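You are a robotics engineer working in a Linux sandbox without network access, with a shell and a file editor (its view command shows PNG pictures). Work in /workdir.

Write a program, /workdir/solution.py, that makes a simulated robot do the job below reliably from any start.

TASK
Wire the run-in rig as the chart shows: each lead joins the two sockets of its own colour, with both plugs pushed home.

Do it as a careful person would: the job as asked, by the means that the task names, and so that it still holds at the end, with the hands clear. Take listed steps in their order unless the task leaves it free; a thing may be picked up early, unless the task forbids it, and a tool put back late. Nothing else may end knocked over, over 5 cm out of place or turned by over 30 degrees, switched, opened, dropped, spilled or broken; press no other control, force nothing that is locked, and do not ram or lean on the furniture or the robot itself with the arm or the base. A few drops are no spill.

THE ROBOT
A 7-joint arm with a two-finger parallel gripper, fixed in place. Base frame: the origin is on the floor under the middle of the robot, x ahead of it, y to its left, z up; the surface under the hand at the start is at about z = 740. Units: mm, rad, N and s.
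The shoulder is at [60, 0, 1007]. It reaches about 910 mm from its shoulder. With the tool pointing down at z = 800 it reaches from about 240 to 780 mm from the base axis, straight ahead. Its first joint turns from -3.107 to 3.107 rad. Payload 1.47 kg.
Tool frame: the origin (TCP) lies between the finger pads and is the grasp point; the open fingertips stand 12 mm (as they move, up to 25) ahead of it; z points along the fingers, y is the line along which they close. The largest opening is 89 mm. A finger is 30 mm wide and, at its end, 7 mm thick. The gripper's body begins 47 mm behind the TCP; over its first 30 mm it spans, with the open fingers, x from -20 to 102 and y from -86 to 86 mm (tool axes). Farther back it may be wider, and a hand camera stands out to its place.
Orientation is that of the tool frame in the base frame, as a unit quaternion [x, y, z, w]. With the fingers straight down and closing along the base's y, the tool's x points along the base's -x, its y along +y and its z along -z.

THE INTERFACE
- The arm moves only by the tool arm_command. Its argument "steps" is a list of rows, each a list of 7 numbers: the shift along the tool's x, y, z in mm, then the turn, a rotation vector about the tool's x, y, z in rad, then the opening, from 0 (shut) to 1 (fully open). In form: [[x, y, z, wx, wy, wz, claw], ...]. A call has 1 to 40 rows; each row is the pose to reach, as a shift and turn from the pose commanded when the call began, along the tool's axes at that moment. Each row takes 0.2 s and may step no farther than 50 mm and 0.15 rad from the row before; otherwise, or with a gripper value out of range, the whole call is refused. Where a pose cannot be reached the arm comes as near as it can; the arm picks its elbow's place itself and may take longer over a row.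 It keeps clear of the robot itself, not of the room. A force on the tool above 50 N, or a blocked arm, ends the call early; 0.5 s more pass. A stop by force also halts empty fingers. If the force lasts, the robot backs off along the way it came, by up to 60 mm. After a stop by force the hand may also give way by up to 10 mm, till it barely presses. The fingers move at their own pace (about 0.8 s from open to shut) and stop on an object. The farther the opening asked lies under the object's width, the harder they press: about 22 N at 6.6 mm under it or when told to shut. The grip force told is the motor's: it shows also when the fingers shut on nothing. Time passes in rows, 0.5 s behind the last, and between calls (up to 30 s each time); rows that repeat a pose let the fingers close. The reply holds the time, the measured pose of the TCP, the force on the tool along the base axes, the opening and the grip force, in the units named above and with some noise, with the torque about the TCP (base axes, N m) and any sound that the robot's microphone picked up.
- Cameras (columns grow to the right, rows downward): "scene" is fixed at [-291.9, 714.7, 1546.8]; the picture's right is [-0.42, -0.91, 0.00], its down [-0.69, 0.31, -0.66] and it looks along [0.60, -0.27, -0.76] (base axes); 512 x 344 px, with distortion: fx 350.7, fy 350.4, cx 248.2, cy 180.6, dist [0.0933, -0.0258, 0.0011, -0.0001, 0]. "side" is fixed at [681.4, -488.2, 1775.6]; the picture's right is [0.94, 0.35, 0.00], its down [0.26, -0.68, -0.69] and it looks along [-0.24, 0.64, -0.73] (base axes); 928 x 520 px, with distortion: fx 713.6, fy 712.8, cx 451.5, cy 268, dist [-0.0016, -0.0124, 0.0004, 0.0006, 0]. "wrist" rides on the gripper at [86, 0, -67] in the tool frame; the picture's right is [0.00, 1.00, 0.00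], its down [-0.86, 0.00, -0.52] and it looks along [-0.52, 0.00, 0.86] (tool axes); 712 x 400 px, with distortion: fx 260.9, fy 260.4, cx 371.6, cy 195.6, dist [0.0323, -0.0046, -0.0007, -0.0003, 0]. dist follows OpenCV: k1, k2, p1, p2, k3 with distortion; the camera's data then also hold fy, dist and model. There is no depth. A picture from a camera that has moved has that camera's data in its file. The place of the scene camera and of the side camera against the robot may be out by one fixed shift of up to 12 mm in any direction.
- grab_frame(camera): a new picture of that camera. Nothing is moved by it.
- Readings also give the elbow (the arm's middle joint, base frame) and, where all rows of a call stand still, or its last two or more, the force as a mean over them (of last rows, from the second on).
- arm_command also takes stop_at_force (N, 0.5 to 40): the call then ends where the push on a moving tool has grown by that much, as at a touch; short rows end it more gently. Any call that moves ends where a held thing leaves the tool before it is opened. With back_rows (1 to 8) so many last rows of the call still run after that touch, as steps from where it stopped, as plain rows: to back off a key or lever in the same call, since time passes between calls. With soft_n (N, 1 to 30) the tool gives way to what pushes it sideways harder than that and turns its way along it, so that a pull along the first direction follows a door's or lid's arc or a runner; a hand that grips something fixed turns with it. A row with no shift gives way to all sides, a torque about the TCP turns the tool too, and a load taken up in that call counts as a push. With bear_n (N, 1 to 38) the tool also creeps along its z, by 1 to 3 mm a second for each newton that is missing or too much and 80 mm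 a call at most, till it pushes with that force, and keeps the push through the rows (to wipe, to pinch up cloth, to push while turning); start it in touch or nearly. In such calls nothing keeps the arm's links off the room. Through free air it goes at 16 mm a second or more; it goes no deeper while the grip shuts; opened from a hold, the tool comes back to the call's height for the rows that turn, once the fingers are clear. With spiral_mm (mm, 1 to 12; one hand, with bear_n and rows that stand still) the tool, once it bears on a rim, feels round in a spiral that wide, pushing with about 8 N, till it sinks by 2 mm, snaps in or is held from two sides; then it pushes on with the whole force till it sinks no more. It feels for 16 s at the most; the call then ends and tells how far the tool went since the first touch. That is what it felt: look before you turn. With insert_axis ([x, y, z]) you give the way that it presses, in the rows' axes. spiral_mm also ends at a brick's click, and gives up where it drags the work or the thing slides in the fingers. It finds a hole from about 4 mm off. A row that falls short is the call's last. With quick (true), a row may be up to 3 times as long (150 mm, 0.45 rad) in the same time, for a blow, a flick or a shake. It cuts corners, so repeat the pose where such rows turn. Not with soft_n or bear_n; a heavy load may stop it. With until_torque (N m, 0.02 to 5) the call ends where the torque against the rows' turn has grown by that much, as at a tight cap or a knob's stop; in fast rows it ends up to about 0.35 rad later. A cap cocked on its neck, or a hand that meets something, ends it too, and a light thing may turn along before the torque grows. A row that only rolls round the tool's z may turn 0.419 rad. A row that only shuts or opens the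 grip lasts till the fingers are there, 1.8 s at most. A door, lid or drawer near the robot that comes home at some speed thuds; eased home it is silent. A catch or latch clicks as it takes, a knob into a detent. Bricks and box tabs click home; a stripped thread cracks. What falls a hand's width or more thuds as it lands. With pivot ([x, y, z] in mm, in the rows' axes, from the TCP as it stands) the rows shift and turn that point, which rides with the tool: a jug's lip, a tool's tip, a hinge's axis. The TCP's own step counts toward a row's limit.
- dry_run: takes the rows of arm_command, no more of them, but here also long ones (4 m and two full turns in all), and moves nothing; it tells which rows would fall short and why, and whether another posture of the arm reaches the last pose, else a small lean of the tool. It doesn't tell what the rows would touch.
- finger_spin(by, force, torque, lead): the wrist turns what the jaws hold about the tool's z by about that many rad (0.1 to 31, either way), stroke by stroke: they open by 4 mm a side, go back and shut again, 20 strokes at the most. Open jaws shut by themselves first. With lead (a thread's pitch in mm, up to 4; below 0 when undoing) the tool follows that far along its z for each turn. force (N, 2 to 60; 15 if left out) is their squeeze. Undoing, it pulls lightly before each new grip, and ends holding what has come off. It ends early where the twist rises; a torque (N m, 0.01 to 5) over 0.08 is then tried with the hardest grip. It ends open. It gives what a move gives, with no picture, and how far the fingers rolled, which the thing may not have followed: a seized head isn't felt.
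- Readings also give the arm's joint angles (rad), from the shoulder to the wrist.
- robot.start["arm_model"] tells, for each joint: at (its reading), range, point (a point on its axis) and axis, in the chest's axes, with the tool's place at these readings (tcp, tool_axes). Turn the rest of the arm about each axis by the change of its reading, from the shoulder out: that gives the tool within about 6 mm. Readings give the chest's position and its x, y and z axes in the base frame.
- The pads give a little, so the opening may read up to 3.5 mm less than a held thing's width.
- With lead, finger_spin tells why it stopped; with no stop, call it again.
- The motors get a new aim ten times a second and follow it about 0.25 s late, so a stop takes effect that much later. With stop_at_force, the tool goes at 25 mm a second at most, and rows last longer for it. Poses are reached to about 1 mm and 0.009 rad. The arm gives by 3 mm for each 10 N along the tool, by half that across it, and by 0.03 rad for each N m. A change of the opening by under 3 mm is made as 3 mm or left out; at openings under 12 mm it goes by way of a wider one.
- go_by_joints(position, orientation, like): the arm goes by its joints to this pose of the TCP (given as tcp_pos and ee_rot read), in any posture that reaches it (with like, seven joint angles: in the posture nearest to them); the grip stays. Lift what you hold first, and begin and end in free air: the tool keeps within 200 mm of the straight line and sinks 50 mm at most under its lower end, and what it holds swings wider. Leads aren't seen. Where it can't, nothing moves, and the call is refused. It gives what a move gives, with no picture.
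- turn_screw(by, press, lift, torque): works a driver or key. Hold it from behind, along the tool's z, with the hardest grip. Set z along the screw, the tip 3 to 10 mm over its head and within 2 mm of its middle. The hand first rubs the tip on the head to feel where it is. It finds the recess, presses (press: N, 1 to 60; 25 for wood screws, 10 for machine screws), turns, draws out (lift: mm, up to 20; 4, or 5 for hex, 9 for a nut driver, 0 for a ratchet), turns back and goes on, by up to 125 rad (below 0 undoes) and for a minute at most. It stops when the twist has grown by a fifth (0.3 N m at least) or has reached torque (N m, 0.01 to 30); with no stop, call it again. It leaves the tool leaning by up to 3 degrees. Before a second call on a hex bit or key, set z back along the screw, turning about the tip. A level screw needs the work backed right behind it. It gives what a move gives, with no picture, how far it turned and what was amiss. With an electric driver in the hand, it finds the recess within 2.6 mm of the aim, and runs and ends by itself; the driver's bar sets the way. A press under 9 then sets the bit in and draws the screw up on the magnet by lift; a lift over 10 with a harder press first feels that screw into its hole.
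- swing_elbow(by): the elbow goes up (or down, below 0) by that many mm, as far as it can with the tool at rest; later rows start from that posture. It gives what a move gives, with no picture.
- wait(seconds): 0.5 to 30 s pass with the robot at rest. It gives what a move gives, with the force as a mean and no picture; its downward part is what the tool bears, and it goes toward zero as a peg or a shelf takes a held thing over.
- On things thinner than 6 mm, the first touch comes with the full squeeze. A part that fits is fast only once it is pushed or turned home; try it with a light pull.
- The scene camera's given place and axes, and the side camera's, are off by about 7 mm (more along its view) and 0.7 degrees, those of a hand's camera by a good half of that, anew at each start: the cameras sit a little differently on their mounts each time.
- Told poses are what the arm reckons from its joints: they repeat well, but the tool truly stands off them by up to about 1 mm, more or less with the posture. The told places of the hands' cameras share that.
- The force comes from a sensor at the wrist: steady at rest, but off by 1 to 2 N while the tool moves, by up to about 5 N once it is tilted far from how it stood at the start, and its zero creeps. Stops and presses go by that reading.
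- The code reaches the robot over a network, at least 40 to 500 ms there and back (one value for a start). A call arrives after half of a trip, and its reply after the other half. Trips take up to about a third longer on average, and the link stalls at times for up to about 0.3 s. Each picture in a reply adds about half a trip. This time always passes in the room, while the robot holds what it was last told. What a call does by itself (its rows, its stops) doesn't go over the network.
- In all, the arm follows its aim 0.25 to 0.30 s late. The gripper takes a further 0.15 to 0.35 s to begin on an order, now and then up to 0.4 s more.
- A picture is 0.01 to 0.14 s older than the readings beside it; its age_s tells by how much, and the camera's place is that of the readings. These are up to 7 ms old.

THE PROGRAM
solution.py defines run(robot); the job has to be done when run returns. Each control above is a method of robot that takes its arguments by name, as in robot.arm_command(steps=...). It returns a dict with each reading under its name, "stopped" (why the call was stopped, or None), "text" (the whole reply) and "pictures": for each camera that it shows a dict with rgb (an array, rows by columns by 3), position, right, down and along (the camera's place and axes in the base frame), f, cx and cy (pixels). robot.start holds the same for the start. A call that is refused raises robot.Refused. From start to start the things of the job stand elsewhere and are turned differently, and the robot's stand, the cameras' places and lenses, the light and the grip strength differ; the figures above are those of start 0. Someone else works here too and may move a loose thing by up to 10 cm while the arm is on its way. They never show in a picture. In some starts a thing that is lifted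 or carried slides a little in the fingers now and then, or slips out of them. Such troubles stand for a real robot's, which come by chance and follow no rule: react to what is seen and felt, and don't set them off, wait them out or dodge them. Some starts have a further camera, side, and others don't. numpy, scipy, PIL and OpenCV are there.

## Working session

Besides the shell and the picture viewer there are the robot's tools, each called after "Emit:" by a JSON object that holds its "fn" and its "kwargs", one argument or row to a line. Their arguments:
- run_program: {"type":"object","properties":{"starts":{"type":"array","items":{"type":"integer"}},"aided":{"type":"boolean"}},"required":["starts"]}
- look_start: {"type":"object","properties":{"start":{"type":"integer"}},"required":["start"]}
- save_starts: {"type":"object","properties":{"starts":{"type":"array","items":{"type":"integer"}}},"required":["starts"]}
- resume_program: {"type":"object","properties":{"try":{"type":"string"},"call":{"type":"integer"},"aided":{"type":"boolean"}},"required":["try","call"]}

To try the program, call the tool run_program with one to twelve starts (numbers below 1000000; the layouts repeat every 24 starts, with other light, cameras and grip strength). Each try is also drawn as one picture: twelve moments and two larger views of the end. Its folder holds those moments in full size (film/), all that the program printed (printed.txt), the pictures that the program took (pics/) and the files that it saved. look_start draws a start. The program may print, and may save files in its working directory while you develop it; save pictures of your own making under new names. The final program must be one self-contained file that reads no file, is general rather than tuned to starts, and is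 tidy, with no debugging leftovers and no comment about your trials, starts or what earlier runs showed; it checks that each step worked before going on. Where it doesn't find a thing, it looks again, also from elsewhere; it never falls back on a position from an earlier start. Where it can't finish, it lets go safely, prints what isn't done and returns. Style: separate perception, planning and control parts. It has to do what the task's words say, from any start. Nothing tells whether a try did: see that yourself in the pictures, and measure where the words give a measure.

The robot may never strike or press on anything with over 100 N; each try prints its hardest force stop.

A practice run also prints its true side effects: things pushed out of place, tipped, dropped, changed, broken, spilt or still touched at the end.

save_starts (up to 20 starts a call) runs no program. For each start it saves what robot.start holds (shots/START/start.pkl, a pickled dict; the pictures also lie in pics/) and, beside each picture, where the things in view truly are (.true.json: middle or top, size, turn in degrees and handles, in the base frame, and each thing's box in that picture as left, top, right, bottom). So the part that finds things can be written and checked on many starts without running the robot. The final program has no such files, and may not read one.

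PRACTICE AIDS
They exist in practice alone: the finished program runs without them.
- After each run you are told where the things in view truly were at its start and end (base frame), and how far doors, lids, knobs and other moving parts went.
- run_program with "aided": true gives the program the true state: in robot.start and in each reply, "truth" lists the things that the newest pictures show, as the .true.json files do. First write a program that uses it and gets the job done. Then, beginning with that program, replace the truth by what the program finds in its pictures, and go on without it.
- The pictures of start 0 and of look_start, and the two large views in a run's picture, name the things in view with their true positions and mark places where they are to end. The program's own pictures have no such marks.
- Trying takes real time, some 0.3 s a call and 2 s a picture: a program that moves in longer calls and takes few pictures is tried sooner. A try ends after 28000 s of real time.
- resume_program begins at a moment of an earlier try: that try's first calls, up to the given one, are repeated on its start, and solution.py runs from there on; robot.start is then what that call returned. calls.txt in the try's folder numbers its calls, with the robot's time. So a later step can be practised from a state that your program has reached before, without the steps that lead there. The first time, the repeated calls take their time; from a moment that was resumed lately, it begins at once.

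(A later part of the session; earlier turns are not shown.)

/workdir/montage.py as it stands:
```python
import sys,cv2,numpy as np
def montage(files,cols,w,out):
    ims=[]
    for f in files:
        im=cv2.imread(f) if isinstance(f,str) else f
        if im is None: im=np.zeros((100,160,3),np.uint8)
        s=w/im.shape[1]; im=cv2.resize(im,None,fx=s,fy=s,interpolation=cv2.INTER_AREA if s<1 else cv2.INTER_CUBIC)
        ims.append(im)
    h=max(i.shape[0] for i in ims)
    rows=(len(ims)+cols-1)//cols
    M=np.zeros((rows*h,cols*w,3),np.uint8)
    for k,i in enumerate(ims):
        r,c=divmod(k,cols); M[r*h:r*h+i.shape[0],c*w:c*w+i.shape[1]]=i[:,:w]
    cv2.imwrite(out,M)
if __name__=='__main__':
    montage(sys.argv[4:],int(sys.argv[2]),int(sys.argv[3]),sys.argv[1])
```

```bash
cd /workdir; sed -n 1,360p parts/p1_see.py
```

```text
# ======================================================================== perception

BLUR_GROWTH = 0.8        # by so much the bright tip of a pin reaches too far in a picture
HOME_GAP = 0.9           # the gap that the body's rounded edge leaves at a plug that is home
VOXEL = 2.5


def read(image, pixels):
    """Bilinear values of an image at an array of pixel positions."""
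    u = np.clip(pixels[..., 0], 0, image.shape[1] - 1.001)
    v = np.clip(pixels[..., 1], 0, image.shape[0] - 1.001)
    i, j = v.astype(int), u.astype(int)
    a, b = v - i, u - j
    if image.ndim == 3:
        a, b = a[..., None], b[..., None]
    upper = image[i, j] * (1 - b) + image[i, j + 1] * b
    lower = image[i + 1, j] * (1 - b) + image[i + 1, j + 1] * b
    return upper * (1 - a) + lower * a


def ramp(value, zero, one):
    return np.clip((value - zero) / (one - zero), 0, 1)


class View:
    """A picture of the hand camera, with the tool's pose and opening when it was taken."""

    def __init__(self, picture, tool, opening, mount):
        self.rgb = np.asarray(picture["rgb"], np.float32)
        self.shape = self.rgb.shape[:2]
        self.focal = np.array([picture["f"], picture.get("fy", picture["f"])], float)
        self.centre = np.array([picture["cx"], picture["cy"]], float)
        self.matrix = np.r_[np.c_[np.diag(self.focal), self.centre], [UP]]
        self.dist = np.array(picture.get("dist", np.zeros(5)), float)
        pixels = np.indices(self.shape, np.float32)[::-1].reshape(2, -1, 1).transpose(1, 2, 0).copy()
        self.undistorted = cv2.undistortPoints(pixels, self.matrix, self.dist, P=self.matrix).reshape(*self.shape, 2)
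        axes = np.array([picture["right"], picture["down"], picture["along"]], float).T
        self.told = Pose(picture["position"], Rotation.from_matrix(axes).as_matrix())
        self.tool, self.opening = tool, opening
        self.set_mount(mount)

    def set_mount(self, mount):
        """Corrects the told place of the camera by a shift and turn in its own axes."""
        self.camera = self.told.nudged(mount)

    def project(self, points):
        local = self.camera.to_local(points)
        flat = np.clip(local[..., :2] / np.maximum(local[..., 2:], 1e-3), -2.2, 2.2)
        x, y = flat[..., 0], flat[..., 1]
        k1, k2, p1, p2, k3 = self.dist
        r2 = np.minimum(x * x + y * y, 4.0)
        gain = 1 + r2 * (k1 + r2 * (k2 + r2 * k3))
        u = x * gain + 2 * p1 * x * y + p2 * (r2 + 2 * x * x)
        v = y * gain + p1 * (r2 + 2 * y * y) + 2 * p2 * x * y
        return np.stack([u, v], -1) * self.focal + self.centre

    def on_plane(self, pixels, point, normal=UP):
        pixels = np.asarray(pixels, float)
        flat = cv2.undistortPoints(pixels.reshape(-1, 1, 2), self.matrix, self.dist)[:, 0]
        rays = np.c_[flat, np.ones(len(flat))] @ self.camera.R.T
        reach = (np.asarray(point) - self.camera.p) @ normal / (rays @ normal + 1e-12)
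        reach = np.where(reach > 0, np.minimum(reach, 1e4), 1e4)
        return (self.camera.p + rays * reach[:, None]).reshape(pixels.shape[:-1] + (3,))

    def pixel_size(self, points):
        return self.camera.to_local(points)[..., 2] / self.focal[0]

    def shows(self, points, margin=0.0):
        pixels = self.project(points)
        limit = np.array(self.shape[::-1]) - 1 - margin
        return np.all((pixels >= margin) & (pixels <= limit), -1) & (self.pixel_size(points) > 0)

    def sample(self, points, image=None):
        return read(self.rgb if image is None else image, self.project(points))

    def cover(self, frame, boxes):
        """Mask of the pixels covered by boxes given in a frame."""
        mask = np.zeros(self.shape, np.uint8)
        for box in boxes:
            lines = [np.linspace(a, b, 17) for a, b in itertools.combinations(corners(box), 2)]
            local = self.camera.to_local(frame.to_base(np.concatenate(lines)))
            local = local[local[:, 2] > 8]
            if len(local) > 2:
                pixels = local[:, :2] / local[:, 2:] * self.focal + self.centre
                cv2.fillConvexPoly(mask, cv2.convexHull(np.round(8 * pixels).astype(np.int32)), 1, shift=3)
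        return cv2.remap(mask, self.undistorted, None, cv2.INTER_NEAREST, borderMode=cv2.BORDER_REPLICATE) > 0

    def segment(self, bench_colour):
        """Per pixel: how much it looks like each lead colour, and whether the hand hides it."""
        r, g, b = np.moveaxis((cv2.GaussianBlur(self.rgb, (0, 0), 0.5) + 4) / (bench_colour + 4), -1, 0)
        maps = {"red": ramp((r - g - np.maximum(g - b, 0)) / r, 0.10, 0.42),
                "green": ramp((g - r - np.maximum(b - g, 0)) / g, 0.10, 0.40),
                "blue": ramp((b - np.maximum(r, g)) / b, 0.17, 0.40),
                "yellow": ramp((np.minimum(r, g) - b) / g, 0.12, 0.42)}
        coloured = ramp(np.max(list(maps.values()), 0), 0.1, 0.5)
        maps["black"] = ramp(1.5 * r - 0.5 * b, 0.60, 0.40) * (1 - coloured)
        self.maps, self.bench_colour = maps, bench_colour
        self.hidden = self.cover(self.tool, hand_boxes(self.opening)[:-1])


def bench_colour_in(view, rig=None):
    """The bench's colour in this light: in front of the rig or, lacking that, the commonest warm tone."""
    if rig is None:
        pixels = view.rgb[::3, ::3].reshape(-1, 3) + 1
        warmth = np.log(pixels[:, 0] / pixels[:, 2])
        warm = pixels[(warmth > 0.12) & (warmth < 0.6) & (pixels[:, 1] > 0.5 * np.percentile(pixels[:, 1], 95))]
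        return np.median(warm if len(warm) > 200 else pixels, 0)
    ahead, left = np.meshgrid(np.arange(-200, -40, 5.0), np.arange(-300, 300, 5.0))
    points = rig.frame.to_base(np.stack([ahead, left, 0 * ahead], -1).reshape(-1, 3))
    return np.median(view.sample(points[view.shows(points)]), 0)


class Rig:
    """The rig's frame and the centres of its socket holes."""

    def __init__(self, holes):
        self.holes = np.array(holes, float)
        offsets = np.array([offset for _, offset in SOCKETS], float)
        left, middle = np.polyfit(offsets, self.holes, 1)
        self.frame = Pose.lying(middle - SOCKET_HEIGHT * UP, heading_of(left) - np.pi / 2)
        self.heading, self.bench_z = self.frame.heading, self.frame.p[2]
        self.inward, self.left = self.frame.R[:, 0], self.frame.R[:, 1]

    def sockets_of(self, colour):
        return [k for k, (name, _) in enumerate(SOCKETS) if name == colour]

    def seat(self, socket):
        """The pose of a plug that is pushed home in a socket."""
        return Pose(self.holes[socket] - BODY_FRONT * self.inward, self.frame.R)

    def clearance(self, points):
        local = self.frame.to_local(points)
        return np.min([box_distance(local, box) for box in RIG_BOXES], 0)


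def round_spots(view):
    """Colour and place, at socket height, of every small round patch of colour."""
    spots = []
    for colour in COLOURS:
        mask = ndimage.binary_fill_holes(view.maps[colour] > 0.5).astype(np.uint8)
        count, labels, stats, middles = cv2.connectedComponentsWithStats(mask)
        for k in range(1, count):
            area = stats[k, cv2.CC_STAT_AREA]
            if not 10 < area < 1500:
                continue
            rows, columns = np.nonzero(labels == k)
            ellipse = 4 * np.pi * np.sqrt(max(np.linalg.det(np.cov(columns, rows)), 1e-3))
            place = view.on_plane(middles[k], (NOMINAL_BENCH_Z + SOCKET_HEIGHT) * UP)
            if area > 0.85 * ellipse and area * view.pixel_size(place) ** 2 < 700:
                spots.append((colour, place))
    return spots


def find_rig(view):
    """Matches the row of sockets to the round patches in a picture; None if it is not there."""
    spots = round_spots(view)
    if len(spots) < 4:
        return None
    places = np.array([place for _, place in spots])
    offsets = np.array([offset for _, offset in SOCKETS], float)
    alike = np.array([[colour == name for name, _ in SOCKETS] for colour, _ in spots])
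    best, best_score = None, 3.2
    for (i, a), (j, b) in itertools.combinations(zip(*np.nonzero(alike)), 2):
        if i == j or abs(offsets[a] - offsets[b]) < 70:
            continue
        left = (places[i] - places[j]) / (offsets[a] - offsets[b])
        holes = places[i] + np.outer(offsets - offsets[a], left)
        if abs(np.linalg.norm(left) - 1) > 0.08 or np.cross(left, UP) @ (holes[4] - view.camera.p) < 20:
            continue
        misses = np.where(alike, np.linalg.norm(places[:, None] - holes, axis=-1), np.inf).min(0)
        score = np.sum(ramp(misses, 12, 4))
        if score > best_score:
            best, best_score = holes, score
    return None if best is None else Rig(best)


def fit_disc(view, centre, rig, angles):
    """Fits a circle to the rim of a socket's disc along spokes at these angles.

    Returns its centre and whether the rim is there all along.
    """
    spokes = np.outer(np.cos(angles), rig.left) + np.outer(np.sin(angles), UP)
    circle = np.c_[np.cos(angles), np.sin(angles), np.ones_like(angles)]
    radii = np.arange(7.5, 14.1, 0.25)
    for _ in range(3):
        profile = view.sample(centre + spokes[:, None] * radii[:, None])
        disc, face = np.median(profile[:, :4], (0, 1)), np.median(profile[:, -4:], (0, 1))
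        share = (profile - face) @ (disc - face) / max(np.sum((disc - face) ** 2), 1.0)
        edge = radii[0] - 0.125 + 0.25 * np.clip(share, 0, 1).sum(1)
        fit = least_squares(lambda x: circle @ x - edge, [0, 0, DISC_RADIUS], loss="cauchy", f_scale=0.3)
        centre = centre + fit.x[0] * rig.left + fit.x[1] * UP
    return centre, np.mean(np.abs(fit.fun) < 0.7) > 0.85 and abs(fit.x[2] - DISC_RADIUS) < 1.0


def find_disc(view, colour, guess, rig, search):
    """The centre of a socket's disc near a guess, in the plane of the face; None if it is not seen whole."""
    ticks = np.arange(-search - 16, search + 16.1, 0.5)
    across, up = np.meshgrid(ticks, ticks)
    patch = view.sample(guess + across[..., None] * rig.left + up[..., None] * UP, view.maps[colour])
    radius = np.hypot(*np.meshgrid(np.arange(-16, 16.1, 0.5), np.arange(-16, 16.1, 0.5)))
    inner, outer = (radius > 4) & (radius < 9.5), (radius > 11.5) & (radius < 15)
    pattern = inner / inner.sum() - outer / outer.sum()
    match = cv2.matchTemplate(patch.astype(np.float32), pattern.astype(np.float32), cv2.TM_CCORR)
    _, contrast, _, (column, row) = cv2.minMaxLoc(match)
    centre = guess + (column * 0.5 - search) * rig.left + (row * 0.5 - search) * UP
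    if contrast < 0.35 or not view.shows(centre, 14 / view.pixel_size(centre)):
        return None
    centre, whole = fit_disc(view, centre, rig, np.linspace(0, 2 * np.pi, 48, endpoint=False))
    return centre if whole else None


def find_hole(view, guess, rig):
    """The centre of a socket's hole, as the point about which the middle of its disc is symmetric."""
    across, up = grid(np.arange(-4.5, 4.6, 0.5), np.arange(-4.5, 4.6, 0.5)).T
    offsets = (np.outer(across, rig.left) + np.outer(up, UP))[np.hypot(across, up) < 4.6]

    def asymmetry(shift):
        centre = guess + shift[0] * rig.left + shift[1] * UP
        patch = view.sample(centre + offsets)
        return (patch - patch[::-1]).ravel() / (2 * np.sqrt(patch.size * patch.var(0).mean()) + 1e-6)

    starts = itertools.product(np.arange(-3.5, 3.6, 0.5), repeat=2)
    fit = least_squares(asymmetry, min(starts, key=lambda shift: np.sum(asymmetry(shift) ** 2)), max_nfev=15)
    if np.linalg.norm(fit.fun) > 0.45 or np.abs(fit.x).max() > 4:
        return None
    return guess + fit.x[0] * rig.left + fit.x[1] * UP


def calibrate(views, rig, mount, search):
    """Adjusts the camera's mount and the sockets' places to the discs in several views.

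    Returns the rig, the mount, the number of discs used in each view and the remaining error in pixels.
    """
    seen = []
    for n, view in enumerate(views):
        view.set_mount(mount)
        for k, (colour, _) in enumerate(SOCKETS):
            centre = find_disc(view, colour, rig.holes[k], rig, search) if view.shows(rig.holes[k]) else None
            if centre is not None:
                seen.append((n, k, view.project(centre)))
    counts = [sum(n == m for m, _, _ in seen) for n in range(len(views))]
    if len(seen) < 4:
        return rig, mount, counts, np.inf
    layout = np.array([[0, offset, SOCKET_HEIGHT] for _, offset in SOCKETS], float)
    which, sockets, pixels = (np.array(column) for column in zip(*seen))

    def holes_for(x):
        return Pose.lying(x[6:9], x[9]).to_base(layout + x[10:].reshape(-1, 3))

    def errors(x):
        for view in views:
            view.set_mount(x[:6])
        shown = np.array([view.project(holes_for(x)) for view in views])
        return np.r_[(shown[which, sockets] - pixels).ravel() / 0.3, x[:3] / 6, x[3:6] / 0.01,
                     (x[8] - NOMINAL_BENCH_Z) / 2, x[10:] / 0.4]

    start = np.r_[mount, rig.frame.p, rig.heading, np.zeros(layout.size)]
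    scale = np.r_[np.ones(3), np.full(3, 0.004), np.ones(3), 0.004, np.ones(layout.size)]
    x = least_squares(errors, start, loss="soft_l1", f_scale=1.5, x_scale=scale).x
    error = 0.3 * np.median(np.abs(errors(x)[:pixels.size]))
    return Rig(holes_for(x)), x[:6], counts, error


def plug_parts():
    """Points whose hulls are a plug's body, its boot with the first bit of cord, and its pin."""
    def ring(x, radius):
        angles = np.linspace(0, 2 * np.pi, 12, endpoint=False)
        return np.c_[np.full(12, x), radius * np.cos(angles), radius * np.sin(angles)]

    def block(inset):
        x, y, z = inset - [0, BODY_HALF, BODY_HALF]
        return corners(((BODY_REAR + x, BODY_FRONT - x), (y, -y), (z, -z)))

    body = np.concatenate([block(0.6 * (1 - np.eye(3)[k])) for k in range(3)])
    boot = np.concatenate([ring(BODY_REAR, 4.7), ring(BOOT_END, 3.1)])
    pin = np.concatenate([ring(BODY_FRONT, PIN_RADIUS), ring(PIN_TIP - 0.8, PIN_RADIUS), ring(PIN_TIP, 1.3)])
    cord = np.concatenate([ring(BOOT_END, CORD_RADIUS), ring(BOOT_END - 12, CORD_RADIUS)])
    return body, boot, cord, pin


PLUG_PARTS = plug_parts()


def outline_distances(view, pose, pixels):
    """Signed pixel distances from the outline of a plug's coloured part and of its pin."""
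    distances = []
    for part in PLUG_PARTS:
        points = view.project(pose.to_base(part))
        hull = points[cv2.convexHull(points.astype(np.float32), returnPoints=False)[:, 0]]
        sides = np.roll(hull, -1, 0) - hull
        normals = np.c_[sides[:, 1], -sides[:, 0]] / (np.linalg.norm(sides, axis=1, keepdims=True) + 1e-9)
        distances.append((pixels @ normals.T - np.sum(normals * hull, 1)).max(-1))
    return np.min(distances[:3], 0), distances[3]


def pixels_around(view, pose, margin):
    """The grid of pixels that holds a plug's outline and a margin; it may reach out of the picture."""
    points = view.project(pose.to_base(np.concatenate(PLUG_PARTS)))
    low, high = np.floor(points.min(0) - margin).astype(int), np.ceil(points.max(0) + margin).astype(int)
    return np.stack(np.meshgrid(np.arange(low[0], high[0] + 1), np.arange(low[1], high[1] + 1)), -1)


def evidence_at(view, colour, pixels, ignore):
    """At whole pixels: the share of the lead's colour, the share of brass, and how far the pixel counts."""
    rows, columns = np.clip(pixels[..., 1], 0, view.shape[0] - 1), np.clip(pixels[..., 0], 0, view.shape[1] - 1)
    others = [view.maps[name][rows, columns] for name in COLOURS if name not in (colour, "black", "yellow")]
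    weight = (1 - ramp(np.max(others, 0), 0.2, 0.6)) * ~ignore[rows, columns]
    weight = weight * (rows == pixels[..., 1]) * (columns == pixels[..., 0])
    return view.maps[colour][rows, columns], view.maps["yellow"][rows, columns], weight


def behind_boot(view, pose, pixels):
    """Whether pixels lie farther back than the first bit of cord, where its course is unknown."""
    end, middle = view.project(pose.to_base([[BOOT_END - 5, 0, 0], [0, 0, 0]]))
    return (pixels - end) @ (middle - end) < 0


def fit_plug(sights, colour, pose, spread, rounds=3):
    """Fits a plug's outline to (view, ignored pixels) pairs; spread is the doubt in its six freedoms.

    Returns the pose and a score from 0 to 1.
    """
    spread = np.asarray(spread, float)
    scale = np.array([1, 1, 1, 0.05, 0.03, 0.03, 0.3])
    x = np.zeros(7)
    for blur in np.linspace(1.4, 0.6, rounds):
        samples = []
        for view, ignore in sights:
            now = pose.nudged(x)
            pixels = pixels_around(view, now, 5).reshape(-1, 2)
            body, pin = outline_distances(view, now, pixels)
            own, brass, weight = evidence_at(view, colour, pixels, ignore)
            keep = (np.abs(np.minimum(body, pin)) < 3.5 * blur + 1) & (weight > 0) & ~behind_boot(view, now, pixels)
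            if colour != "yellow":
                near_pin = pin < 3.5 * blur + 1
                own, weight = np.maximum(own, brass * near_pin), weight * np.where(near_pin, 1, 1 - brass)
            samples.append((view, pixels[keep], own[keep], weight[keep]))

        def errors(x):
            terms = []
            for view, pixels, own, weight in samples:
                distance = np.minimum(*outline_distances(view, pose.nudged(x), pixels)) - x[6]
                terms.append((0.5 - 0.5 * np.tanh(distance / (1.4 * blur)) - own) * weight)
            return np.concatenate(terms + [0.6 * x[:6] / spread, [0.6 * x[6] / 0.4]])

        x = least_squares(errors, x, x_scale=scale, max_nfev=8, xtol=1e-3, ftol=1e-3).x
    pose = pose.nudged(x)
    return pose, min(plug_score(view, colour, pose, ignore) for view, ignore in sights)


def plug_score(view, colour, pose, ignore):
    """How well a plug at this pose explains the picture: filled outline, free rim, a brass pin that ends."""
    pixels = pixels_around(view, pose, 6).reshape(-1, 2)
    body, pin = outline_distances(view, pose, pixels)
    own, brass, weight = evidence_at(view, colour, pixels, ignore)
    weight = weight * ~behind_boot(view, pose, pixels)
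    outside = np.minimum(body, pin)
    inside, rim, on_pin = body < -0.7, (outside > 1.0) & (outside < 4), (pin < -0.3) & (body > 1.0)
    if weight[inside].sum() < 0.45 * max(inside.sum(), 10):
        return 0.0
```

```bash
cd /workdir; sed -n 360,720p parts/p1_see.py; cat parts/p9_dev.py; cat mkresume.py lg.sh
```

```text
        return 0.0

    def mean(values, where, otherwise):
        return (values[where] @ weight[where] + 2 * otherwise) / (weight[where].sum() + 2)

    def seen_at(x, image):
        points = pose.to_base([[x, y, 0] for y in np.arange(-6, 6.1)])
        return np.max(view.sample(points, image) * (view.sample(points, ignore) < 0.1) * view.shows(points))

    filled = max(mean(own, inside, 0) - mean(own, rim, 0.3), 0)
    has_pin = ramp(mean(brass, on_pin, 0.25), 0.05, 0.45)
    runs_on = min(seen_at(PIN_TIP + gap, view.maps[colour]) for gap in (7, 12, 17))
    return float(filled * (0.5 + 0.5 * has_pin) * (1 - 0.3 * runs_on))


def match_plug(view, colour, poses, ignore, reach):
    """Of several trial poses, the one and the pixel shift (up to reach) that suit the picture best."""
    best = (-np.inf, None, None)
    for pose in poses:
        pixels = pixels_around(view, pose, 4)
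        body, pin = outline_distances(view, pose, pixels)
        outside = np.minimum(body, pin)
        rim = (outside > 0.7) & (outside < 3.5) & ~behind_boot(view, pose, pixels)
        on_pin = (pin < 0) & (body > 0)
        low, high = pixels[0, 0] - reach, pixels[-1, -1] + reach
        area = np.stack(np.meshgrid(np.arange(low[0], high[0] + 1), np.arange(low[1], high[1] + 1)), -1)
        own, brass, weight = evidence_at(view, colour, area, ignore)
        terms = (((own - 0.5) * weight, (body < 0) * 1.0 - rim), ((brass - 0.4) * weight, 2.0 * on_pin))
        match = sum(cv2.matchTemplate(image.astype(np.float32), mask.astype(np.float32), cv2.TM_CCORR)
                    for image, mask in terms) / np.sum((body < 0) | rim)
        _, score, _, corner = cv2.minMaxLoc(match)
        if score > best[0]:
            best = (score, pose, np.array(corner) - reach)
    return best[1], best[2]


class Plug:
    """A loose plug as last seen, with the course of its cord; its trust fades when it may have moved."""

    def __init__(self, colour, pose, score, view, ignore):
        self.colour, self.pose, self.trust, self.view, self.disturbed = colour, pose, score, view, False
        self.pixel_size = float(np.linalg.norm(pose.p - view.camera.p) / view.focal[0])
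        margin = 0.7 + 2 * self.pixel_size
        body, pin = (np.array([-1, 1]) * (half + margin) for half in (BODY_HALF, PIN_RADIUS))
        self.not_others = ignore | view.cover(pose, [((BODY_FRONT, PIN_TIP + 2), pin, pin)])
        self.not_own = ignore | view.cover(pose, [((BOOT_END, PIN_TIP + 2), body, body)])
        self.cord = trace_cord(view, colour, pose, ignore)

    def cords_at(self, points, colours):
        """From 0 to 1: whether its picture shows a cord of one of these colours at any of the points."""
        view = self.view
        own = leads_at(view, points, {self.colour} & colours) * (view.sample(points, self.not_own) < 0.1)
        other = leads_at(view, points, colours - {self.colour}) * (view.sample(points, self.not_others) < 0.1)
        return float(ramp(np.sort(np.maximum(own, other) * view.shows(points))[-3], 0.4, 0.8))

    def covered_by(self, colour):
        """The places where the lead of this colour lies over the plug or the cord behind it."""
        boot = self.pose.nudged([BOOT_END, 0, -2, 0, 0, 0])
        lines = [self.pose.to_base(grid(np.arange(BOOT_END, BODY_FRONT), [0], [2]))]
        lines += [pose.to_base(grid(np.arange(-13, 1), [0], [0])) for pose in [boot] + self.cord]
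        return [line.mean(0) for line in lines if self.cords_at(line, {colour}) > 0.5]

    def under_loop(self, colours):
        """Whether its picture, taken in line with it, shows a lead of one of these colours hanging over its body."""
        over = self.pose.to_base(grid(np.arange(-24, 9, 2), (-4, 0, 4), [9]))
        return abs(self.pose.to_local(self.view.camera.p)[1]) < 25 and self.cords_at(over, colours) > 0.5


def trace_cord(view, colour, plug, ignore):
    """Poses, 10 mm apart, where the cord behind a lying plug shows; short hidden stretches are bridged."""
    own = view.maps[colour] * ~ignore
    image = np.maximum(own, 0.6 * np.max([ignore] + list(view.maps.values()), 0))
    pose = Pose.lying(plug.p - 3 * UP, plug.heading).nudged([BOOT_END, 0, 0, 0, 0, 0])
    poses, hidden = [], 0
    for _ in range(16):
        headings = pose.heading + np.radians(np.arange(-32, 33, 4))
        rays = np.array([pose.p - np.outer(np.arange(4, 17, 3), level(heading)) for heading in headings])
        support = (view.sample(rays, image) * view.shows(rays)).mean(1)
        if support.max() < 0.5 or hidden > 3:
            break
        heading = np.average(headings, weights=ramp(support, 0.8 * support.max(), support.max()))
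        pose = Pose.lying(pose.p - 10 * level(heading), heading)
        if view.sample(pose.to_base(grid([0], (-1.5, 0, 1.5), [0])), own).max() > 0.5:
            poses.append(pose)
        else:
            hidden += 1
    return poses


LYING_SPREAD = (10, 10, 0.7, 0.08, 0.03, 0.5)


def beyond_bench_work(view, rig, seated):
    """Mask of the pixels where no loose plug can show: the hand, the rig and the plugs in their sockets."""
    mask = view.hidden | view.cover(rig.frame, [((x[0] + 1.5, x[1]), y, z) for x, y, z in RIG_BOXES])
    for socket in seated:
        mask |= view.cover(rig.seat(socket), [((BOOT_END, BODY_FRONT), (-9, 9), (-9, 9))])
    return mask


def best_plug_at(view, colour, place, ignore, headings):
    """Pose and score of a plug that lies with its body near a place and points in one of these headings."""
    trials = [Pose.lying(place + 3 * level(heading), heading) for heading in headings]
    pose, shift = match_plug(view, colour, trials, ignore, int(16 / view.pixel_size(place)) + 1)
    pose = Pose(view.on_plane(view.project(pose.p) + shift, place), pose.R)
    return fit_plug([(view, ignore)], colour, pose, LYING_SPREAD)


def find_plugs(view, rig, colours, ignore):
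    """The loose plugs of these colours that a view shows."""
    plugs, plane = [], (rig.bench_z + BODY_HALF) * UP
    for colour in colours:
        thickness = cv2.distanceTransform(((view.maps[colour] > 0.5) & ~ignore).astype(np.uint8), cv2.DIST_L2, 5)
        rows, columns = np.nonzero((thickness > 1.9) & (thickness >= ndimage.maximum_filter(thickness, 9)))
        if not len(rows):
            continue
        places = view.on_plane(np.c_[columns, rows], plane)
        local = rig.frame.to_local(places)
        size = view.pixel_size(places)
        half_width = (thickness[rows, columns] - 0.5) * size
        likely = ((half_width > 3.8) & (half_width < 16) & (size < 2.2) & (rig.clearance(places) > 0)
                  & (local[:, 0] > -340) & (local[:, 0] < 160) & (np.abs(local[:, 1]) < 620))
        tried = []
        for k in sorted(np.nonzero(likely)[0], key=lambda k: abs(half_width[k] - 7)):
            if len(tried) >= 8 or any(np.linalg.norm(places[k] - other) < 20 for other in tried):
                continue
            tried.append(places[k])
            pose, score = best_plug_at(view, colour, places[k], ignore, np.radians(np.arange(0, 360, 12)))
            if 0.3 < score < 0.9 or colour == "yellow":
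                turned = best_plug_at(view, colour, places[k], ignore, pose.heading + np.radians([168, 180, 192]))
                pose, score = max((pose, score), turned, key=lambda fit: fit[1])
            twin = any(p.colour == colour and np.linalg.norm(p.pose.p - pose.p) < 12 for p in plugs)
            whole = view.shows(pose.to_base([[PIN_TIP, 0, 0], [BOOT_END, 0, 0]]), 3).all()
            if score > 0.5 and whole and not twin:
                plugs.append(Plug(colour, pose, score, view, ignore))
    return plugs


def carve(views, rig):
    """For each colour, the points over the bench at which views from many places agree on a lead."""
    floor = rig.frame.to_base(grid(np.arange(-240, 60, VOXEL), np.arange(-500, 500, VOXEL), [0]))
    floor = floor[rig.clearance(floor) > 4]
    points = np.concatenate([floor + height * UP for height in np.arange(VOXEL, 100, VOXEL)])
    votes = np.zeros((len(points), len(COLOURS) + 1), np.int8)
    for view in views:
        labels = np.argmax([view.maps[colour] for colour in COLOURS] + [np.full(view.shape, 0.25)], 0)
        telling = ~view.hidden & ~(view.cover(rig.frame, RIG_BOXES) & (labels == COLOURS.index("black")))
        seen = np.nonzero(view.shows(points))[0]
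        columns, rows = np.round(view.project(points[seen])).astype(int).T
        votes[seen, labels[rows, columns]] += telling[rows, columns]
        points, votes = points[votes[:, -1] < 3], votes[votes[:, -1] < 3]
    enough = np.maximum(3 + 3 * votes[:, -1], 0.6 * votes.sum(1))
    leads = {}
    for k, colour in enumerate(COLOURS):
        found = points[votes[:, k] >= enough]
        bulk = neighbours_within(found, 25)
        leads[colour] = found[(bulk > 15) & (bulk < 1500)]
    return leads


def neighbours_within(points, radius):
    return cKDTree(points).query_ball_point(points, radius, return_length=True)


def loose_end(points):
    """Of a lead given as points: the middle of its thickest part, and poses along the lead that head that way.

    With each pose comes how clearly the lead runs level and straight there, from 0 to 1.
    """
    tree = cKDTree(points)

    def around(place, radius):
        return points[tree.query_ball_point(place, radius)]

    end = points[np.argmax(neighbours_within(points, 14))]
    tip = end + 30 * unit(end - around(end, 70).mean(0) + 0.1 * UP)
    pieces = []
    for k in np.unique(np.round(points / 12), axis=0, return_index=True)[1]:
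        middle = around(around(points[k], 12).mean(0), 12).mean(0)
        offsets = around(middle, 24)[:, :2] - middle[:2]
        (across, along), axes = np.linalg.eigh(offsets.T @ offsets / len(offsets) + np.eye(2))
        heading = heading_of(axes[:, 1]) + np.pi * (axes[:, 1] @ (tip - middle)[:2] < 0)
        pieces.append((Pose.lying(middle, heading), 1 - np.sqrt(across / along)))
    return end, pieces


def shows_body(view, colour, plug):
    """Whether the top of a plug's body shows where a plug of this colour is thought to be."""
    top = plug.to_base(grid(np.arange(-15, -4), (-3, 0, 3), [BODY_HALF]))
    return view.sample(top, view.maps[colour]).mean() > 0.35


def shows_cord(view, colour, spot):
    """Whether a narrow cord of this colour runs along a spot on the bench."""
    points = spot.to_base(grid((-10, 0, 10), np.arange(-7, 8), [CORD_RADIUS]))
    widths = np.sum(view.sample(points, view.maps[colour]).reshape(3, -1) > 0.5, 1)
    return widths.min() > 0 and np.median(widths) < 12


def find_pin(view, plug):
    """Where the visible part of a held plug's pin begins and ends, along the axis of its supposed pose, or None."""
    along, across = np.arange(BODY_FRONT - 4, PIN_TIP + 14, 0.2), np.arange(-7, 7.01, 0.2)
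    r, g, b = (view.sample(plug.to_base(grid(along, across, [0]))) / view.bench_colour).T
    brass = (r + 0.5 * g - 1.5 * b).reshape(len(along), len(across))
    offsets = np.arange(-2, 2.01, 0.1)
    middles = ramp(np.abs(across - offsets[:, None]), 2.0, 1.0)
    flanks = [ramp(np.abs(across - offsets[:, None] - side), 1.0, 0.5) for side in (-4, 4)]
    middle, *sides = (brass @ (mask / mask.sum(1, keepdims=True)).T for mask in [middles] + flanks)
    contrast = middle - np.maximum(*sides)
    column = np.argmax(np.maximum(contrast[along > BODY_FRONT + 6], 0).sum(0))
    profile = ndimage.uniform_filter1d(contrast[:, column], 5)
    peak = np.argmax(ndimage.uniform_filter1d(profile, 35))
    labels, _ = ndimage.label(profile > 0.5 * profile[peak])
    shown = along[labels == labels[peak]]
    return None if profile[peak] < 0.08 or shown[-1] > along[-3] else shown[[0, -1]]


def refine_hold(view, colour, held):
    """The pose in the tool frame that explains where a held plug's pin shows; None if the plug sits badly.

    The fingers centre the plug, so it can only have slid, risen or pitched about them.
    Its colour may show at the rear end alone, as the fingers shade the middle.
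    """
    plug = view.tool * held
    if not any(shows_body(view, colour, plug.shifted(-back * plug.R[:, 0])) for back in (0, 8)):
        return None
    camera, pivot = plug.to_local(view.camera.p), held.inverse().p[0]
    ahead, above = np.array([BODY_FRONT, PIN_TIP]), np.array([BODY_HALF, 0])
    slopes = (ahead - camera[0]) / (camera[2] - above)
    expected = ahead + above * slopes + [0, PIN_RADIUS * (np.hypot(1, slopes[1]) - 1) + BLUR_GROWTH]
    if expected[0] > PIN_TIP - 4:
        return held
    seen = find_pin(view, plug)
    if seen is None:
        return None
    effects = np.c_[np.ones(2), slopes, slopes * (ahead - pivot) - above]
    gain = effects * np.square([1.2, 0.7, 0.04])
    slide, rise, pitch = gain.T @ np.linalg.solve(gain @ effects.T + 0.25 * np.eye(2), seen - expected)
    if abs(pitch) > 0.22 or abs(slide) > 6:
        return None
    return held.nudged([slide, 0, rise - pivot * pitch, 0, -pitch, 0])


def seat_gap(view, rig, socket):
    """How far the plug in a socket stands out from home, by the ends of its top; None if no plug shows there."""
    colour, seat = SOCKETS[socket][0], rig.seat(socket)
    if not shows_body(view, colour, seat):
        return None
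    centre, _ = fit_disc(view, rig.holes[socket], rig, np.radians(np.r_[-42:43:6, 138:223:6]))
    if np.linalg.norm(centre - rig.holes[socket]) < 6:
        seat = seat.shifted(centre - rig.holes[socket])
    gaps = np.arange(-2, PIN_LENGTH - 2, 0.1)

    def brightening(x):
        """How fast the picture grows brighter towards the cord, at each gap behind this place on the plug."""
        colours = view.sample(seat.to_base(grid(x - gaps, np.arange(-4, 4.1), [BODY_HALF]))).reshape(len(gaps), -1, 3)
        return np.median(ndimage.gaussian_filter1d(np.log(colours.max(-1) + 5), 8, 0, order=1, mode="nearest"), 1)

    front = brightening(BODY_FRONT)
    near = np.abs(gaps - gaps[np.argmax(front - brightening(BODY_REAR - 1))]) < 1
    return gaps[near][np.argmax(front[near])] - HOME_GAP


class Bench:
    """What is known of the rig and the leads.

    crossings holds the upper lead's colour, the lower one's and the place; phantoms the places where a closer look
    found no plug; under_loops those where the loop of a seated lead hangs over a plug.
    """

    def __init__(self):
        self.rig, self.mount, self.colour = None, np.zeros(6), None
        self.seated, self.loose, self.views = set(), [], []
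        self.crossings, self.phantoms, self.under_loops = [], [], []

    def view_of(self, picture, tool, opening):
        view = View(picture, tool, opening, self.mount)
        view.segment(bench_colour_in(view) if self.colour is None else self.colour)
        return view

    def open_sockets(self, colour):
        return [k for k, (name, _) in enumerate(SOCKETS) if name == colour and k not in self.seated]

    def loose_of(self, colour):
        return [plug for plug in self.loose if plug.colour == colour]

    def anchors(self, colour):
        """Where the cord of a lead leaves its seated plugs."""
        return [self.rig.seat(k).to_base([BOOT_END, 0, 0]) for k in self.seated if SOCKETS[k][0] == colour]

    def open_colours(self):
        return [colour for colour in COLOURS if self.open_sockets(colour)]

    def seated_colours(self):
        return {SOCKETS[k][0] for k in self.seated}

    def unseen_colours(self):
        """The colours with a loose plug that has not been seen at all, or not since its lead was moved."""
        return [colour for colour in COLOURS
                if sum(not plug.disturbed for plug in self.loose_of(colour)) < len(self.open_sockets(colour))]

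    def update(self, view, colours=COLOURS):
        """Merges the loose plugs of a view into the known ones and returns those just seen."""
        colours = [colour for colour in colours if self.open_sockets(colour)]
        ignore = beyond_bench_work(view, self.rig, self.seated)
        self.views = [(view, ignore)] + self.views[:7]
        found = [plug for plug in find_plugs(view, self.rig, colours, ignore)
                 if all(np.linalg.norm(plug.pose.p - end) < CORD_LENGTH + 50 for end in self.anchors(plug.colour))]
        for new in found:
            new.trust *= 0.7 ** sum(np.linalg.norm(new.pose.p - place) < 15 for place in self.phantoms)
            others = set(COLOURS) - {new.colour}
            self.crossings += [(upper, new.colour, place) for upper in others for place in new.covered_by(upper)]
            if new.under_loop(others & self.seated_colours()):
                self.under_loops.append(new.pose.p)
        for colour in colours:
            plugs = [new for new in found if new.colour == colour]
            for old in self.loose_of(colour):
                self.loose.remove(old)
                same = [new for new in plugs if np.linalg.norm(new.pose.p - old.pose.p) < 25]
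                ends = old.pose.to_base([[PIN_TIP, 0, 0], [0, 0, 0], [BOOT_END, 0, 0]])
                in_sight = view.shows(ends, 5).all() and view.sample(ends, ignore).max() < 0.1
                sharp = np.linalg.norm(old.pose.p - view.camera.p) / view.focal[0] < max(1.3 * old.pixel_size, 0.9)
                if same and (sharp or old.disturbed or same[0].trust > old.trust):
                    continue
                old.trust *= 0.6 if in_sight and sharp else 1.0
                plugs = [plug for plug in plugs if plug not in same] + [old]
            plugs = sorted((plug for plug in plugs if plug.trust > 0.3), key=lambda plug: -plug.trust)
            self.loose += plugs[:len(self.open_sockets(colour))]
        return [plug for plug in found if plug in self.loose]

    def forget(self, plug):
        if plug in self.loose:
            self.loose.remove(plug)

    def disturb(self, colour, place):
        """Notes that a lead is taken up at a place: it leaves the crossings near by, and its other plug may shift."""
        self.crossings = [(upper, lower, other) for upper, lower, other in self.crossings
                          if colour not in (upper, lower) or np.linalg.norm(other - place) > 120]
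        for plug in self.loose_of(colour):
            plug.trust, plug.disturbed = 0.75 * plug.trust, True

    def clutter(self, points, own_colour):
        """For points on the bench: how much the newest view of each shows another lead or the bench's edge."""
        values = np.full(points.shape[:-1], np.nan)
        for view, ignore in self.views:
            fresh = np.isnan(values) & view.shows(points) & (view.sample(points, ignore) < 0.1)
            values[fresh] = leads_at(view, points[fresh], set(COLOURS) - {own_colour})
        return np.nan_to_num(values, nan=0.2)


def leads_at(view, points, colours):
    """How much a view shows any of these colours at points."""
    pixels = view.project(points)
    return np.max([np.zeros(len(points))] + [read(view.maps[colour], pixels) for colour in colours], 0)




# ---- development wrapper (not part of the final program)
import pickle, time, traceback
np.set_printoptions(precision=1, suppress=True, linewidth=200)
LIMIT = 2000
_LOG = []
_T = [0.0]
_W = [None]
_F = []
def say(*a):
    if not _F: _F.append(open('trace.txt', 'w'))
    print('%6.1f' % _T[0], *a, flush=True, file=_F[0])
class Setback(Exception):
    def __init__(s, text):
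        super().__init__(text); say('SETBACK', text)
class Recorder:
    def __init__(s, robot):
        s.r, s.start, s.Refused = robot, robot.start, robot.Refused
        _LOG.append(('start', None, dict(robot.start, pictures={k: dict(p, rgb=None) for k, p in robot.start['pictures'].items()}))); s.n = 0; s.truth = robot.start.get('truth')
    def __getattr__(s, name):
        def call(**kw):
            if _T[0] - s.start['t'] > LIMIT: raise TimeoutError('watchdog')
            try: r = getattr(s.r, name)(**kw)
            except s.Refused as e:
                _LOG.append((name, kw, str(e))); say('REFUSED', name, e); raise
            _T[0] = r.get('t', _T[0])
            q = dict(r)
            if q.get('pictures'):
                s.n += 1
                q['pictures'] = {k: dict(p, rgb=None) for k, p in q['pictures'].items()}
                say('   picture', s.n, 'call', len(_LOG))
            _LOG.append((name, kw, q))
            if r.get('stopped'): say('   STOP call', len(_LOG) - 1, ('force' if 'as much as was asked' in r['stopped'] else r['stopped'][:150]), r.get('contact_force'), r.get('opening'))
            if name == 'go_by_joints': say('   by joints', r['joint angles'])
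            if 'out of reach' in r['text']: say('   SHORT call', len(_LOG) - 1)
            for k in r:
                if 'sound' in k or 'heard' in k: say('   SOUND', r[k])
            return r
        return call
def _loc(p):
    rig = _W[0].bench.rig
    return '%s h%.0f' % (rig.frame.to_local(p.p), np.degrees(wrap(p.heading - rig.heading)))
def _hook(owner, name, after):
    f = owner[name] if isinstance(owner, dict) else getattr(owner, name)
    def g(*a, **k):
        r = f(*a, **k); after(r, *a, **k); return r
    if isinstance(owner, dict): owner[name] = g
    else: setattr(owner, name, g)
G = globals()
_hook(G, 'calibrate', lambda r, *a: say('calibrate', r[1][:3], np.degrees(r[1][3:]), r[0].frame.p, r[2], round(r[3], 2)))
_hook(Bench, 'update', lambda r, b, *a: say('   loose', ' | '.join('%s%s %s %.2f' % ('*' * (p in r), p.colour[:3], _loc(p.pose), p.trust) for p in b.loose if p in r), '; kept', len(b.loose) - len(r)))
_hook(Planner, 'next_move', lambda r, *a: say('MOVE', r and (r[0].colour, _loc(r[0].pose), '%.2f' % r[0].trust, r[1]), sorted({u[:3] + '>' + l[:3] for u, l, _ in a[0].bench.crossings if {u, l} <= set(a[0].bench.open_colours())})))
_hook(Planner, 'plan_pick', lambda r, *a: say('   pick', r and (r.grip.part, 'set %.0f' % np.linalg.norm((r.grip.centre - r.grip.spot.p)[:2]), r.grip.opening, r.grip.gap, 'lean %.0f' % np.degrees(np.arccos(-r.tool.R[2, 2])), 'direct' if r.direct else 'STAGE', 'back' * r.grip.backwards, '%.1f %.1f %.1f' % (r.grip.crowding, r.grip.cost, r.cost), str(r.posture[[2, 6]]))))
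_hook(Planner, 'plan_set_down', lambda r, pl, c, t, held, *a: say('   set down', r and _loc(r * held)))
_hook(Wiring, 'grasp', lambda r, w, *a: say('   grasp', r.p))
_hook(G, 'find_pin', lambda r, *a: r is None and say('   NO PIN'))
_hook(G, 'refine_hold', lambda r, v, c, h: say('   pin', r and (h.to_local(r.to_base([PIN_TIP, 0, 0])) - [PIN_TIP, 0, 0]), r and 'pitch %.1f' % -np.degrees(h.step_to(r)[4])))
_hook(Arm, 'grip', lambda r, a, *o: say('   shut', a.opening, r, 'force', _LOG[-1][2]['grasp_force']))
_hook(G, 'shows_body', lambda r, *a: r or say('   NO BODY'))
_hook(Arm, 'feel_for_hole', lambda r, *a: say('   SPIRAL'))
_hook(G, 'find_hole', lambda r, v, g, rig: say('   hole', None if r is None else rig.frame.R.T @ (r - g)))
_hook(Wiring, 'depth_of', lambda r, w, held, hole: say('   depth', w.bench.rig.frame.R.T @ ((w.arm.pose * held).to_base([PIN_TIP, 0, 0]) - hole), 'F', w.bench.rig.frame.R.T @ w.arm.force))
_hook(G, 'seat_gap', lambda r, v, rig, k: say('   gap', k, r if r is None else round(r, 1)))
_hook(Wiring, 'search', lambda r, w, c: say('search', c, r))
_hook(Planner, 'grips_in_space', lambda r, pl, c, leads: say('TUG', c, {k: len(v) for k, v in leads.items()}, [(_loc(g.spot), g.backwards, round(g.cost, 1), round(g.crowding, 1)) for g in r[:3]]))
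def run(robot):
    t0 = time.time(); rec = Recorder(robot)
    try:
        _W[0] = Wiring(rec); undone = _W[0].do()
        print("Not done: " + "; ".join(undone) if undone else "All ten plugs are home.")
    except Exception:
        print(traceback.format_exc())
    finally:
        pickle.dump(_LOG, open('log.pkl', 'wb'))
    say('real', round(time.time() - t0), 'pictures', rec.n)
"""Appends to the dev build the state needed to go on from a moment of an earlier run: name, seated sockets."""
import sys,subprocess
from rp import *
r=Run(sys.argv[1]).cal(); st=r.log[0][2]
subprocess.run(['./build.sh','dev'])
keep={k:st[k] for k in ('arm_model','chest position','chest axes')}
open('solution.py','a').write(f'''
def run(robot):
    rec = Recorder.__new__(Recorder); rec.r, rec.Refused, rec.n = robot, robot.Refused, 0
    rec.start = dict({keep!r}, **robot.start); rec.start['pictures'] = robot.grab_frame(camera='wrist')['pictures']
    _LOG.append(('start', None, dict(rec.start, pictures=None)))
    try:
        w = _W[0] = Wiring(rec); b = w.bench
        b.rig, b.mount, b.colour = Rig({r.b.rig.holes.tolist()}), np.array({r.b.mount.tolist()}), np.array({r.b.colour.tolist()}, np.float32)
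        b.seated = set({sys.argv[2]}); w.home = set(b.seated)
        w.find_rig = w.survey = lambda: True
        print(w.do())
    except Exception:
        print(traceback.format_exc())
    finally:
        pickle.dump(_LOG, open('log.pkl', 'wb'))
''')
#!/bin/bash
cut -c1-${W:-260} runs/$1/trace.txt | grep -v "calibrate\|hole\|SOUND\|depth\|grasp\|it sank" | sed 's/    */ /g; s/\[ */[/g; s/  */ /g' | tr -d "'" | awk '/picture/{pic=$3; next} {print (pic?"p" pic " ":"") $0; pic=""}'
```

```bash
cd /workdir; W=200 ./lg.sh 028_start277 | sed -n '/^p3[5-9]/,$p' | head -120; ls runs/028_start277 runs/028_start277/pics | head -30; cat t_raw.py
```

```text
p35  527.8 loose *bla [-176.2 152. 6.8] h58 0.98 ; kept 1
 527.8 pick (body, set 15, 26.0, 1.5, lean 0, direct, , 1.3 2.2 3.9, [1.2 -3. ])
 542.1 by joints [-0.206, 0.819, 1.785, 2.073, -0.812, 1.377, -3.053]
p36  544.5 loose *bla [-176.2 151.8 6.9] h58 0.93 ; kept 1
 544.5 pick (body, set 8, 26.0, 1.5, lean 0, direct, , 1.8 1.8 2.5, [1.2 -3. ])
 558.0 shut 12.9 True force 26.8
p37  569.3 pin [0.4 -0. 0.8] pitch 0.9
 578.9 SPIRAL
p38  586.3 loose *gre [-26.2 21.1 6.8] h41 0.97 ; kept 0
 586.3 gap 1 0.4
 586.3 MOVE (green, [-26.2 21.1 6.8] h41, 0.97, 5) []
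 586.3 pick (cord, set 69, 26.0, 0.8, lean 0, STAGE, , 11.9 18.3 18.8, [0. 2.7])
 600.2 by joints [1.084, 0.058, -0.223, 2.011, 0.012, 1.072, 2.686]
p39  602.7 loose *gre [-25.5 21.7 6.6] h42 0.78 ; kept 0
 602.7 pick (cord, set 90, 26.0, 0.8, lean 0, STAGE, , 7.0 13.8 13.8, [-0. 2.4])
 618.0 shut 3.7 True force 26.9
 618.0 set down [-140. 20. 6.5] h65
 627.0 STOP call 272 force [1.0, 2.6, -0.9] 3.7
p40  635.3 loose *gre [-36.4 23.2 6.6] h46 0.77 ; kept 0
 635.3 MOVE (green, [-36.4 23.2 6.6] h46, 0.77, 5) []
 635.3 pick (cord, set 70, 26.0, 0.8, lean 0, STAGE, , 9.8 16.2 16.2, [-0. 2.5])
p41  640.5 loose *gre [-36.3 23.3 6.6] h46 0.84 ; kept 0
 640.5 pick (cord, set 70, 26.0, 0.8, lean 0, STAGE, , 11.4 17.8 17.8, [-0. 2.5])
 654.5 shut 3.1 True force 26.7
 654.5 set down [-140. 20. 6.5] h65
 662.9 STOP call 287 force [-0.1, 0.5, -1.1] 3.1
p42  670.3 loose *gre [-39. 20.9 6.6] h44 0.77 ; kept 0
 670.3 MOVE None []
p43  679.9 loose ; kept 1
 679.9 search green True
 679.9 MOVE None []
p44  685.5 loose ; kept 1
 685.5 search green True
 685.5 MOVE None []
p45  691.5 loose *gre [-38.9 20.2 6.5] h43 0.97 ; kept 0
 691.5 search green True
 691.5 MOVE None []
p46  697.4 loose *gre [-39. 20.6 6.5] h44 0.68 ; kept 0
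 697.4 search green True
 697.4 MOVE (green, [-39. 20.6 6.5] h44, 0.68, 5) []
 697.4 pick (cord, set 90, 26.0, 0.8, lean 0, STAGE, , 10.0 16.8 16.8, [-0. 2.4])
p47  706.2 loose ; kept 1
 706.2 SETBACK a green plug is not where it was seen
 706.2 MOVE None []
p48  717.0 loose *gre [-39.7 20.9 6.3] h44 0.50 ; kept 0
 717.0 search green True
 717.0 MOVE (green, [-39.7 20.9 6.3] h44, 0.50, 5) []
 717.0 pick (cord, set 110, 26.0, 0.8, lean 0, STAGE, , 7.7 14.9 14.9, [-0. 2.1])
p49  726.0 loose *gre [-39.1 19.6 6.6] h42 0.39 ; kept 0
 726.0 pick (cord, set 109, 26.0, 0.8, lean 0, STAGE, , 9.7 16.9 16.9, [-0. 2.1])
 741.6 shut 3.7 True force 26.8
 741.6 set down [-180. -100. 6.5] h65
 750.3 STOP call 328 force [0.7, 4.5, -0.5] 3.7
p50  759.7 loose ; kept 0
p51  768.5 loose ; kept 0
 768.5 search green True
p52  774.0 loose *gre [-26.5 26.6 6.6] h48 0.56 ; kept 0
 774.0 search green True
 774.0 MOVE (green, [-26.5 26.6 6.6] h48, 0.56, 5) []
 774.0 pick (cord, set 90, 26.0, 0.8, lean 0, STAGE, , 11.9 18.7 18.7, [-0. 2.4])
p53  781.9 loose *gre [-27.2 26.9 6.5] h48 0.50 ; kept 0
 781.9 pick None
 781.9 SETBACK no way to grip a green plug
 781.9 MOVE None []
p54  792.1 loose *gre [-26.7 26.5 6.5] h48 0.68 ; kept 0
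 792.1 search green True
 792.1 MOVE None []
p55  797.9 loose ; kept 1
 797.9 search green True
 797.9 MOVE None []
p56  804.7 loose ; kept 1
 804.7 search green True
 804.7 MOVE None []
p57  812.0 loose *gre [-26.8 26.6 6.5] h48 0.69 ; kept 0
 812.0 search green True
 812.0 MOVE None []
p58  819.9 loose ; kept 1
 819.9 search green True
 819.9 MOVE None []
 830.4 by joints [0.979, 0.042, 0.222, 2.03, -0.012, 1.073, -2.796]
p59  832.5 loose ; kept 1
 832.5 search green True
 832.5 MOVE None []
p60  838.9 loose *gre [-26.9 26.2 6.5] h48 0.69 ; kept 0
 838.9 search green True
 838.9 MOVE None []
p61  845.6 loose ; kept 1
 845.6 search green True
 845.6 MOVE None []
p62  851.5 loose ; kept 1
 851.5 search green True
 851.5 MOVE None []
 851.5 search green False
 851.5 TUG green {red: 1613, black: 527, yellow: 1949, green: 1995, blue: 1874} [([-123.5 -99.5 0. ] h78, False, np.float64(17.8), np.float64(11.6)), ([-123.6 -100.1 0. ] h78, Fal
 851.5 pick (cord, set 154, 30.0, 0.8, lean 0, STAGE, , 11.6 17.8 18.3, [-0. 1.7])
 866.9 by joints [0.792, -0.037, -0.091, 2.121, -0.005, 1.056, 1.705]
 873.3 STOP call 390 force [-0.3, 1.0, 1.5] 29.9
 881.9 shut 3.7 True force 26.4
 881.9 set down [-160. -20. 6.5] h65
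 891.2 STOP call 397 force [1.6, 4.1, 0.7] 3.7
 895.0 STOP call 399 force [0.2, 0.6, 1.3] 3.7
p63  901.2 loose ; kept 1
p64  911.6 loose ; kept 1
 911.6 search green True
p65  917.0 loose *gre [-23.1 27.2 6.6] h47 0.63 ; kept 0
 917.0 search green True
 917.0 MOVE None []
p66  923.9 loose *gre [-23.1 26.8 6.5] h46 0.97 ; kept 0
 923.9 search green True
 923.9 MOVE None []
p67  929.8 loose ; kept 1
 929.8 search green True
 929.8 MOVE None []
p68  936.6 loose ; kept 1
 936.6 search green True
 936.6 MOVE None []
p69  943.7 loose *gre [-23.4 26.6 6.5] h47 0.98 ; kept 0
 943.7 search green True
 943.7 MOVE None []
p70  951.8 loose ; kept 1
runs/028_start277:
calls.txt
film
film.png
log.pkl
pics
printed.txt
solution.py
trace.txt

runs/028_start277/pics:
000_scene.json
000_scene.png
000_side.json
000_side.png
000_wrist.json
000_wrist.png
003_wrist.json
003_wrist.png
007_wrist.json
007_wrist.png
012_wrist.json
012_wrist.png
017_wrist.json
017_wrist.png
026_wrist.json
026_wrist.png
031_wrist.json
031_wrist.png
036_wrist.json
import sys,glob,cv2
from montage import montage
fs=sorted(glob.glob(f'runs/{sys.argv[1]}/pics/*_wrist.png')); ims=[]
for k in sys.argv[2].split(','):
    im=cv2.imread(fs[int(k)]); cv2.putText(im,k,(8,28),0,1,(255,0,255),2); ims.append(im)
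montage(ims,int(sys.argv[3]),int(sys.argv[4]),'/workdir/tmp/m.png')
```

```bash
cd /workdir; python3 t_raw.py 028_start277 38,39,45,46 2 712; W=200 ./lg.sh 028_start277 | sed -n '1,/^p35/p' | grep "MOVE\|SETB\|set down\|STOP" | head -60
```

```text
 48.4 MOVE (yellow, [-37.9 75.6 6.9] h3, 0.98, 7) [bla>gre, yel>gre]
 129.8 MOVE (yellow, [-85.5 81.9 6.5] h62, 0.98, 4) [bla>gre, yel>gre]
 179.3 MOVE (black, [-150.2 20. 6.8] h-5, 0.96, 3) [bla>gre]
 244.6 MOVE (red, [-135. 192.8 6.6] h11, 0.99, 2) [bla>gre]
 303.8 MOVE (red, [-150.7 310. 6.7] h62, 0.98, 0) [bla>gre, red>bla]
 353.8 MOVE (green, [-82.2 -76.7 6.7] h-25, 0.95, 8) [bla>gre]
 399.7 MOVE (blue, [-61.2 -262.5 7. ] h0, 0.99, 6) [bla>gre]
 469.4 MOVE (blue, [-84.6 -308. 6.5] h-55, 0.78, 9) [bla>gre, blu>gre]
 509.2 MOVE (black, [-175.4 151.5 6.8] h54, 0.92, 1) [bla>gre]
```

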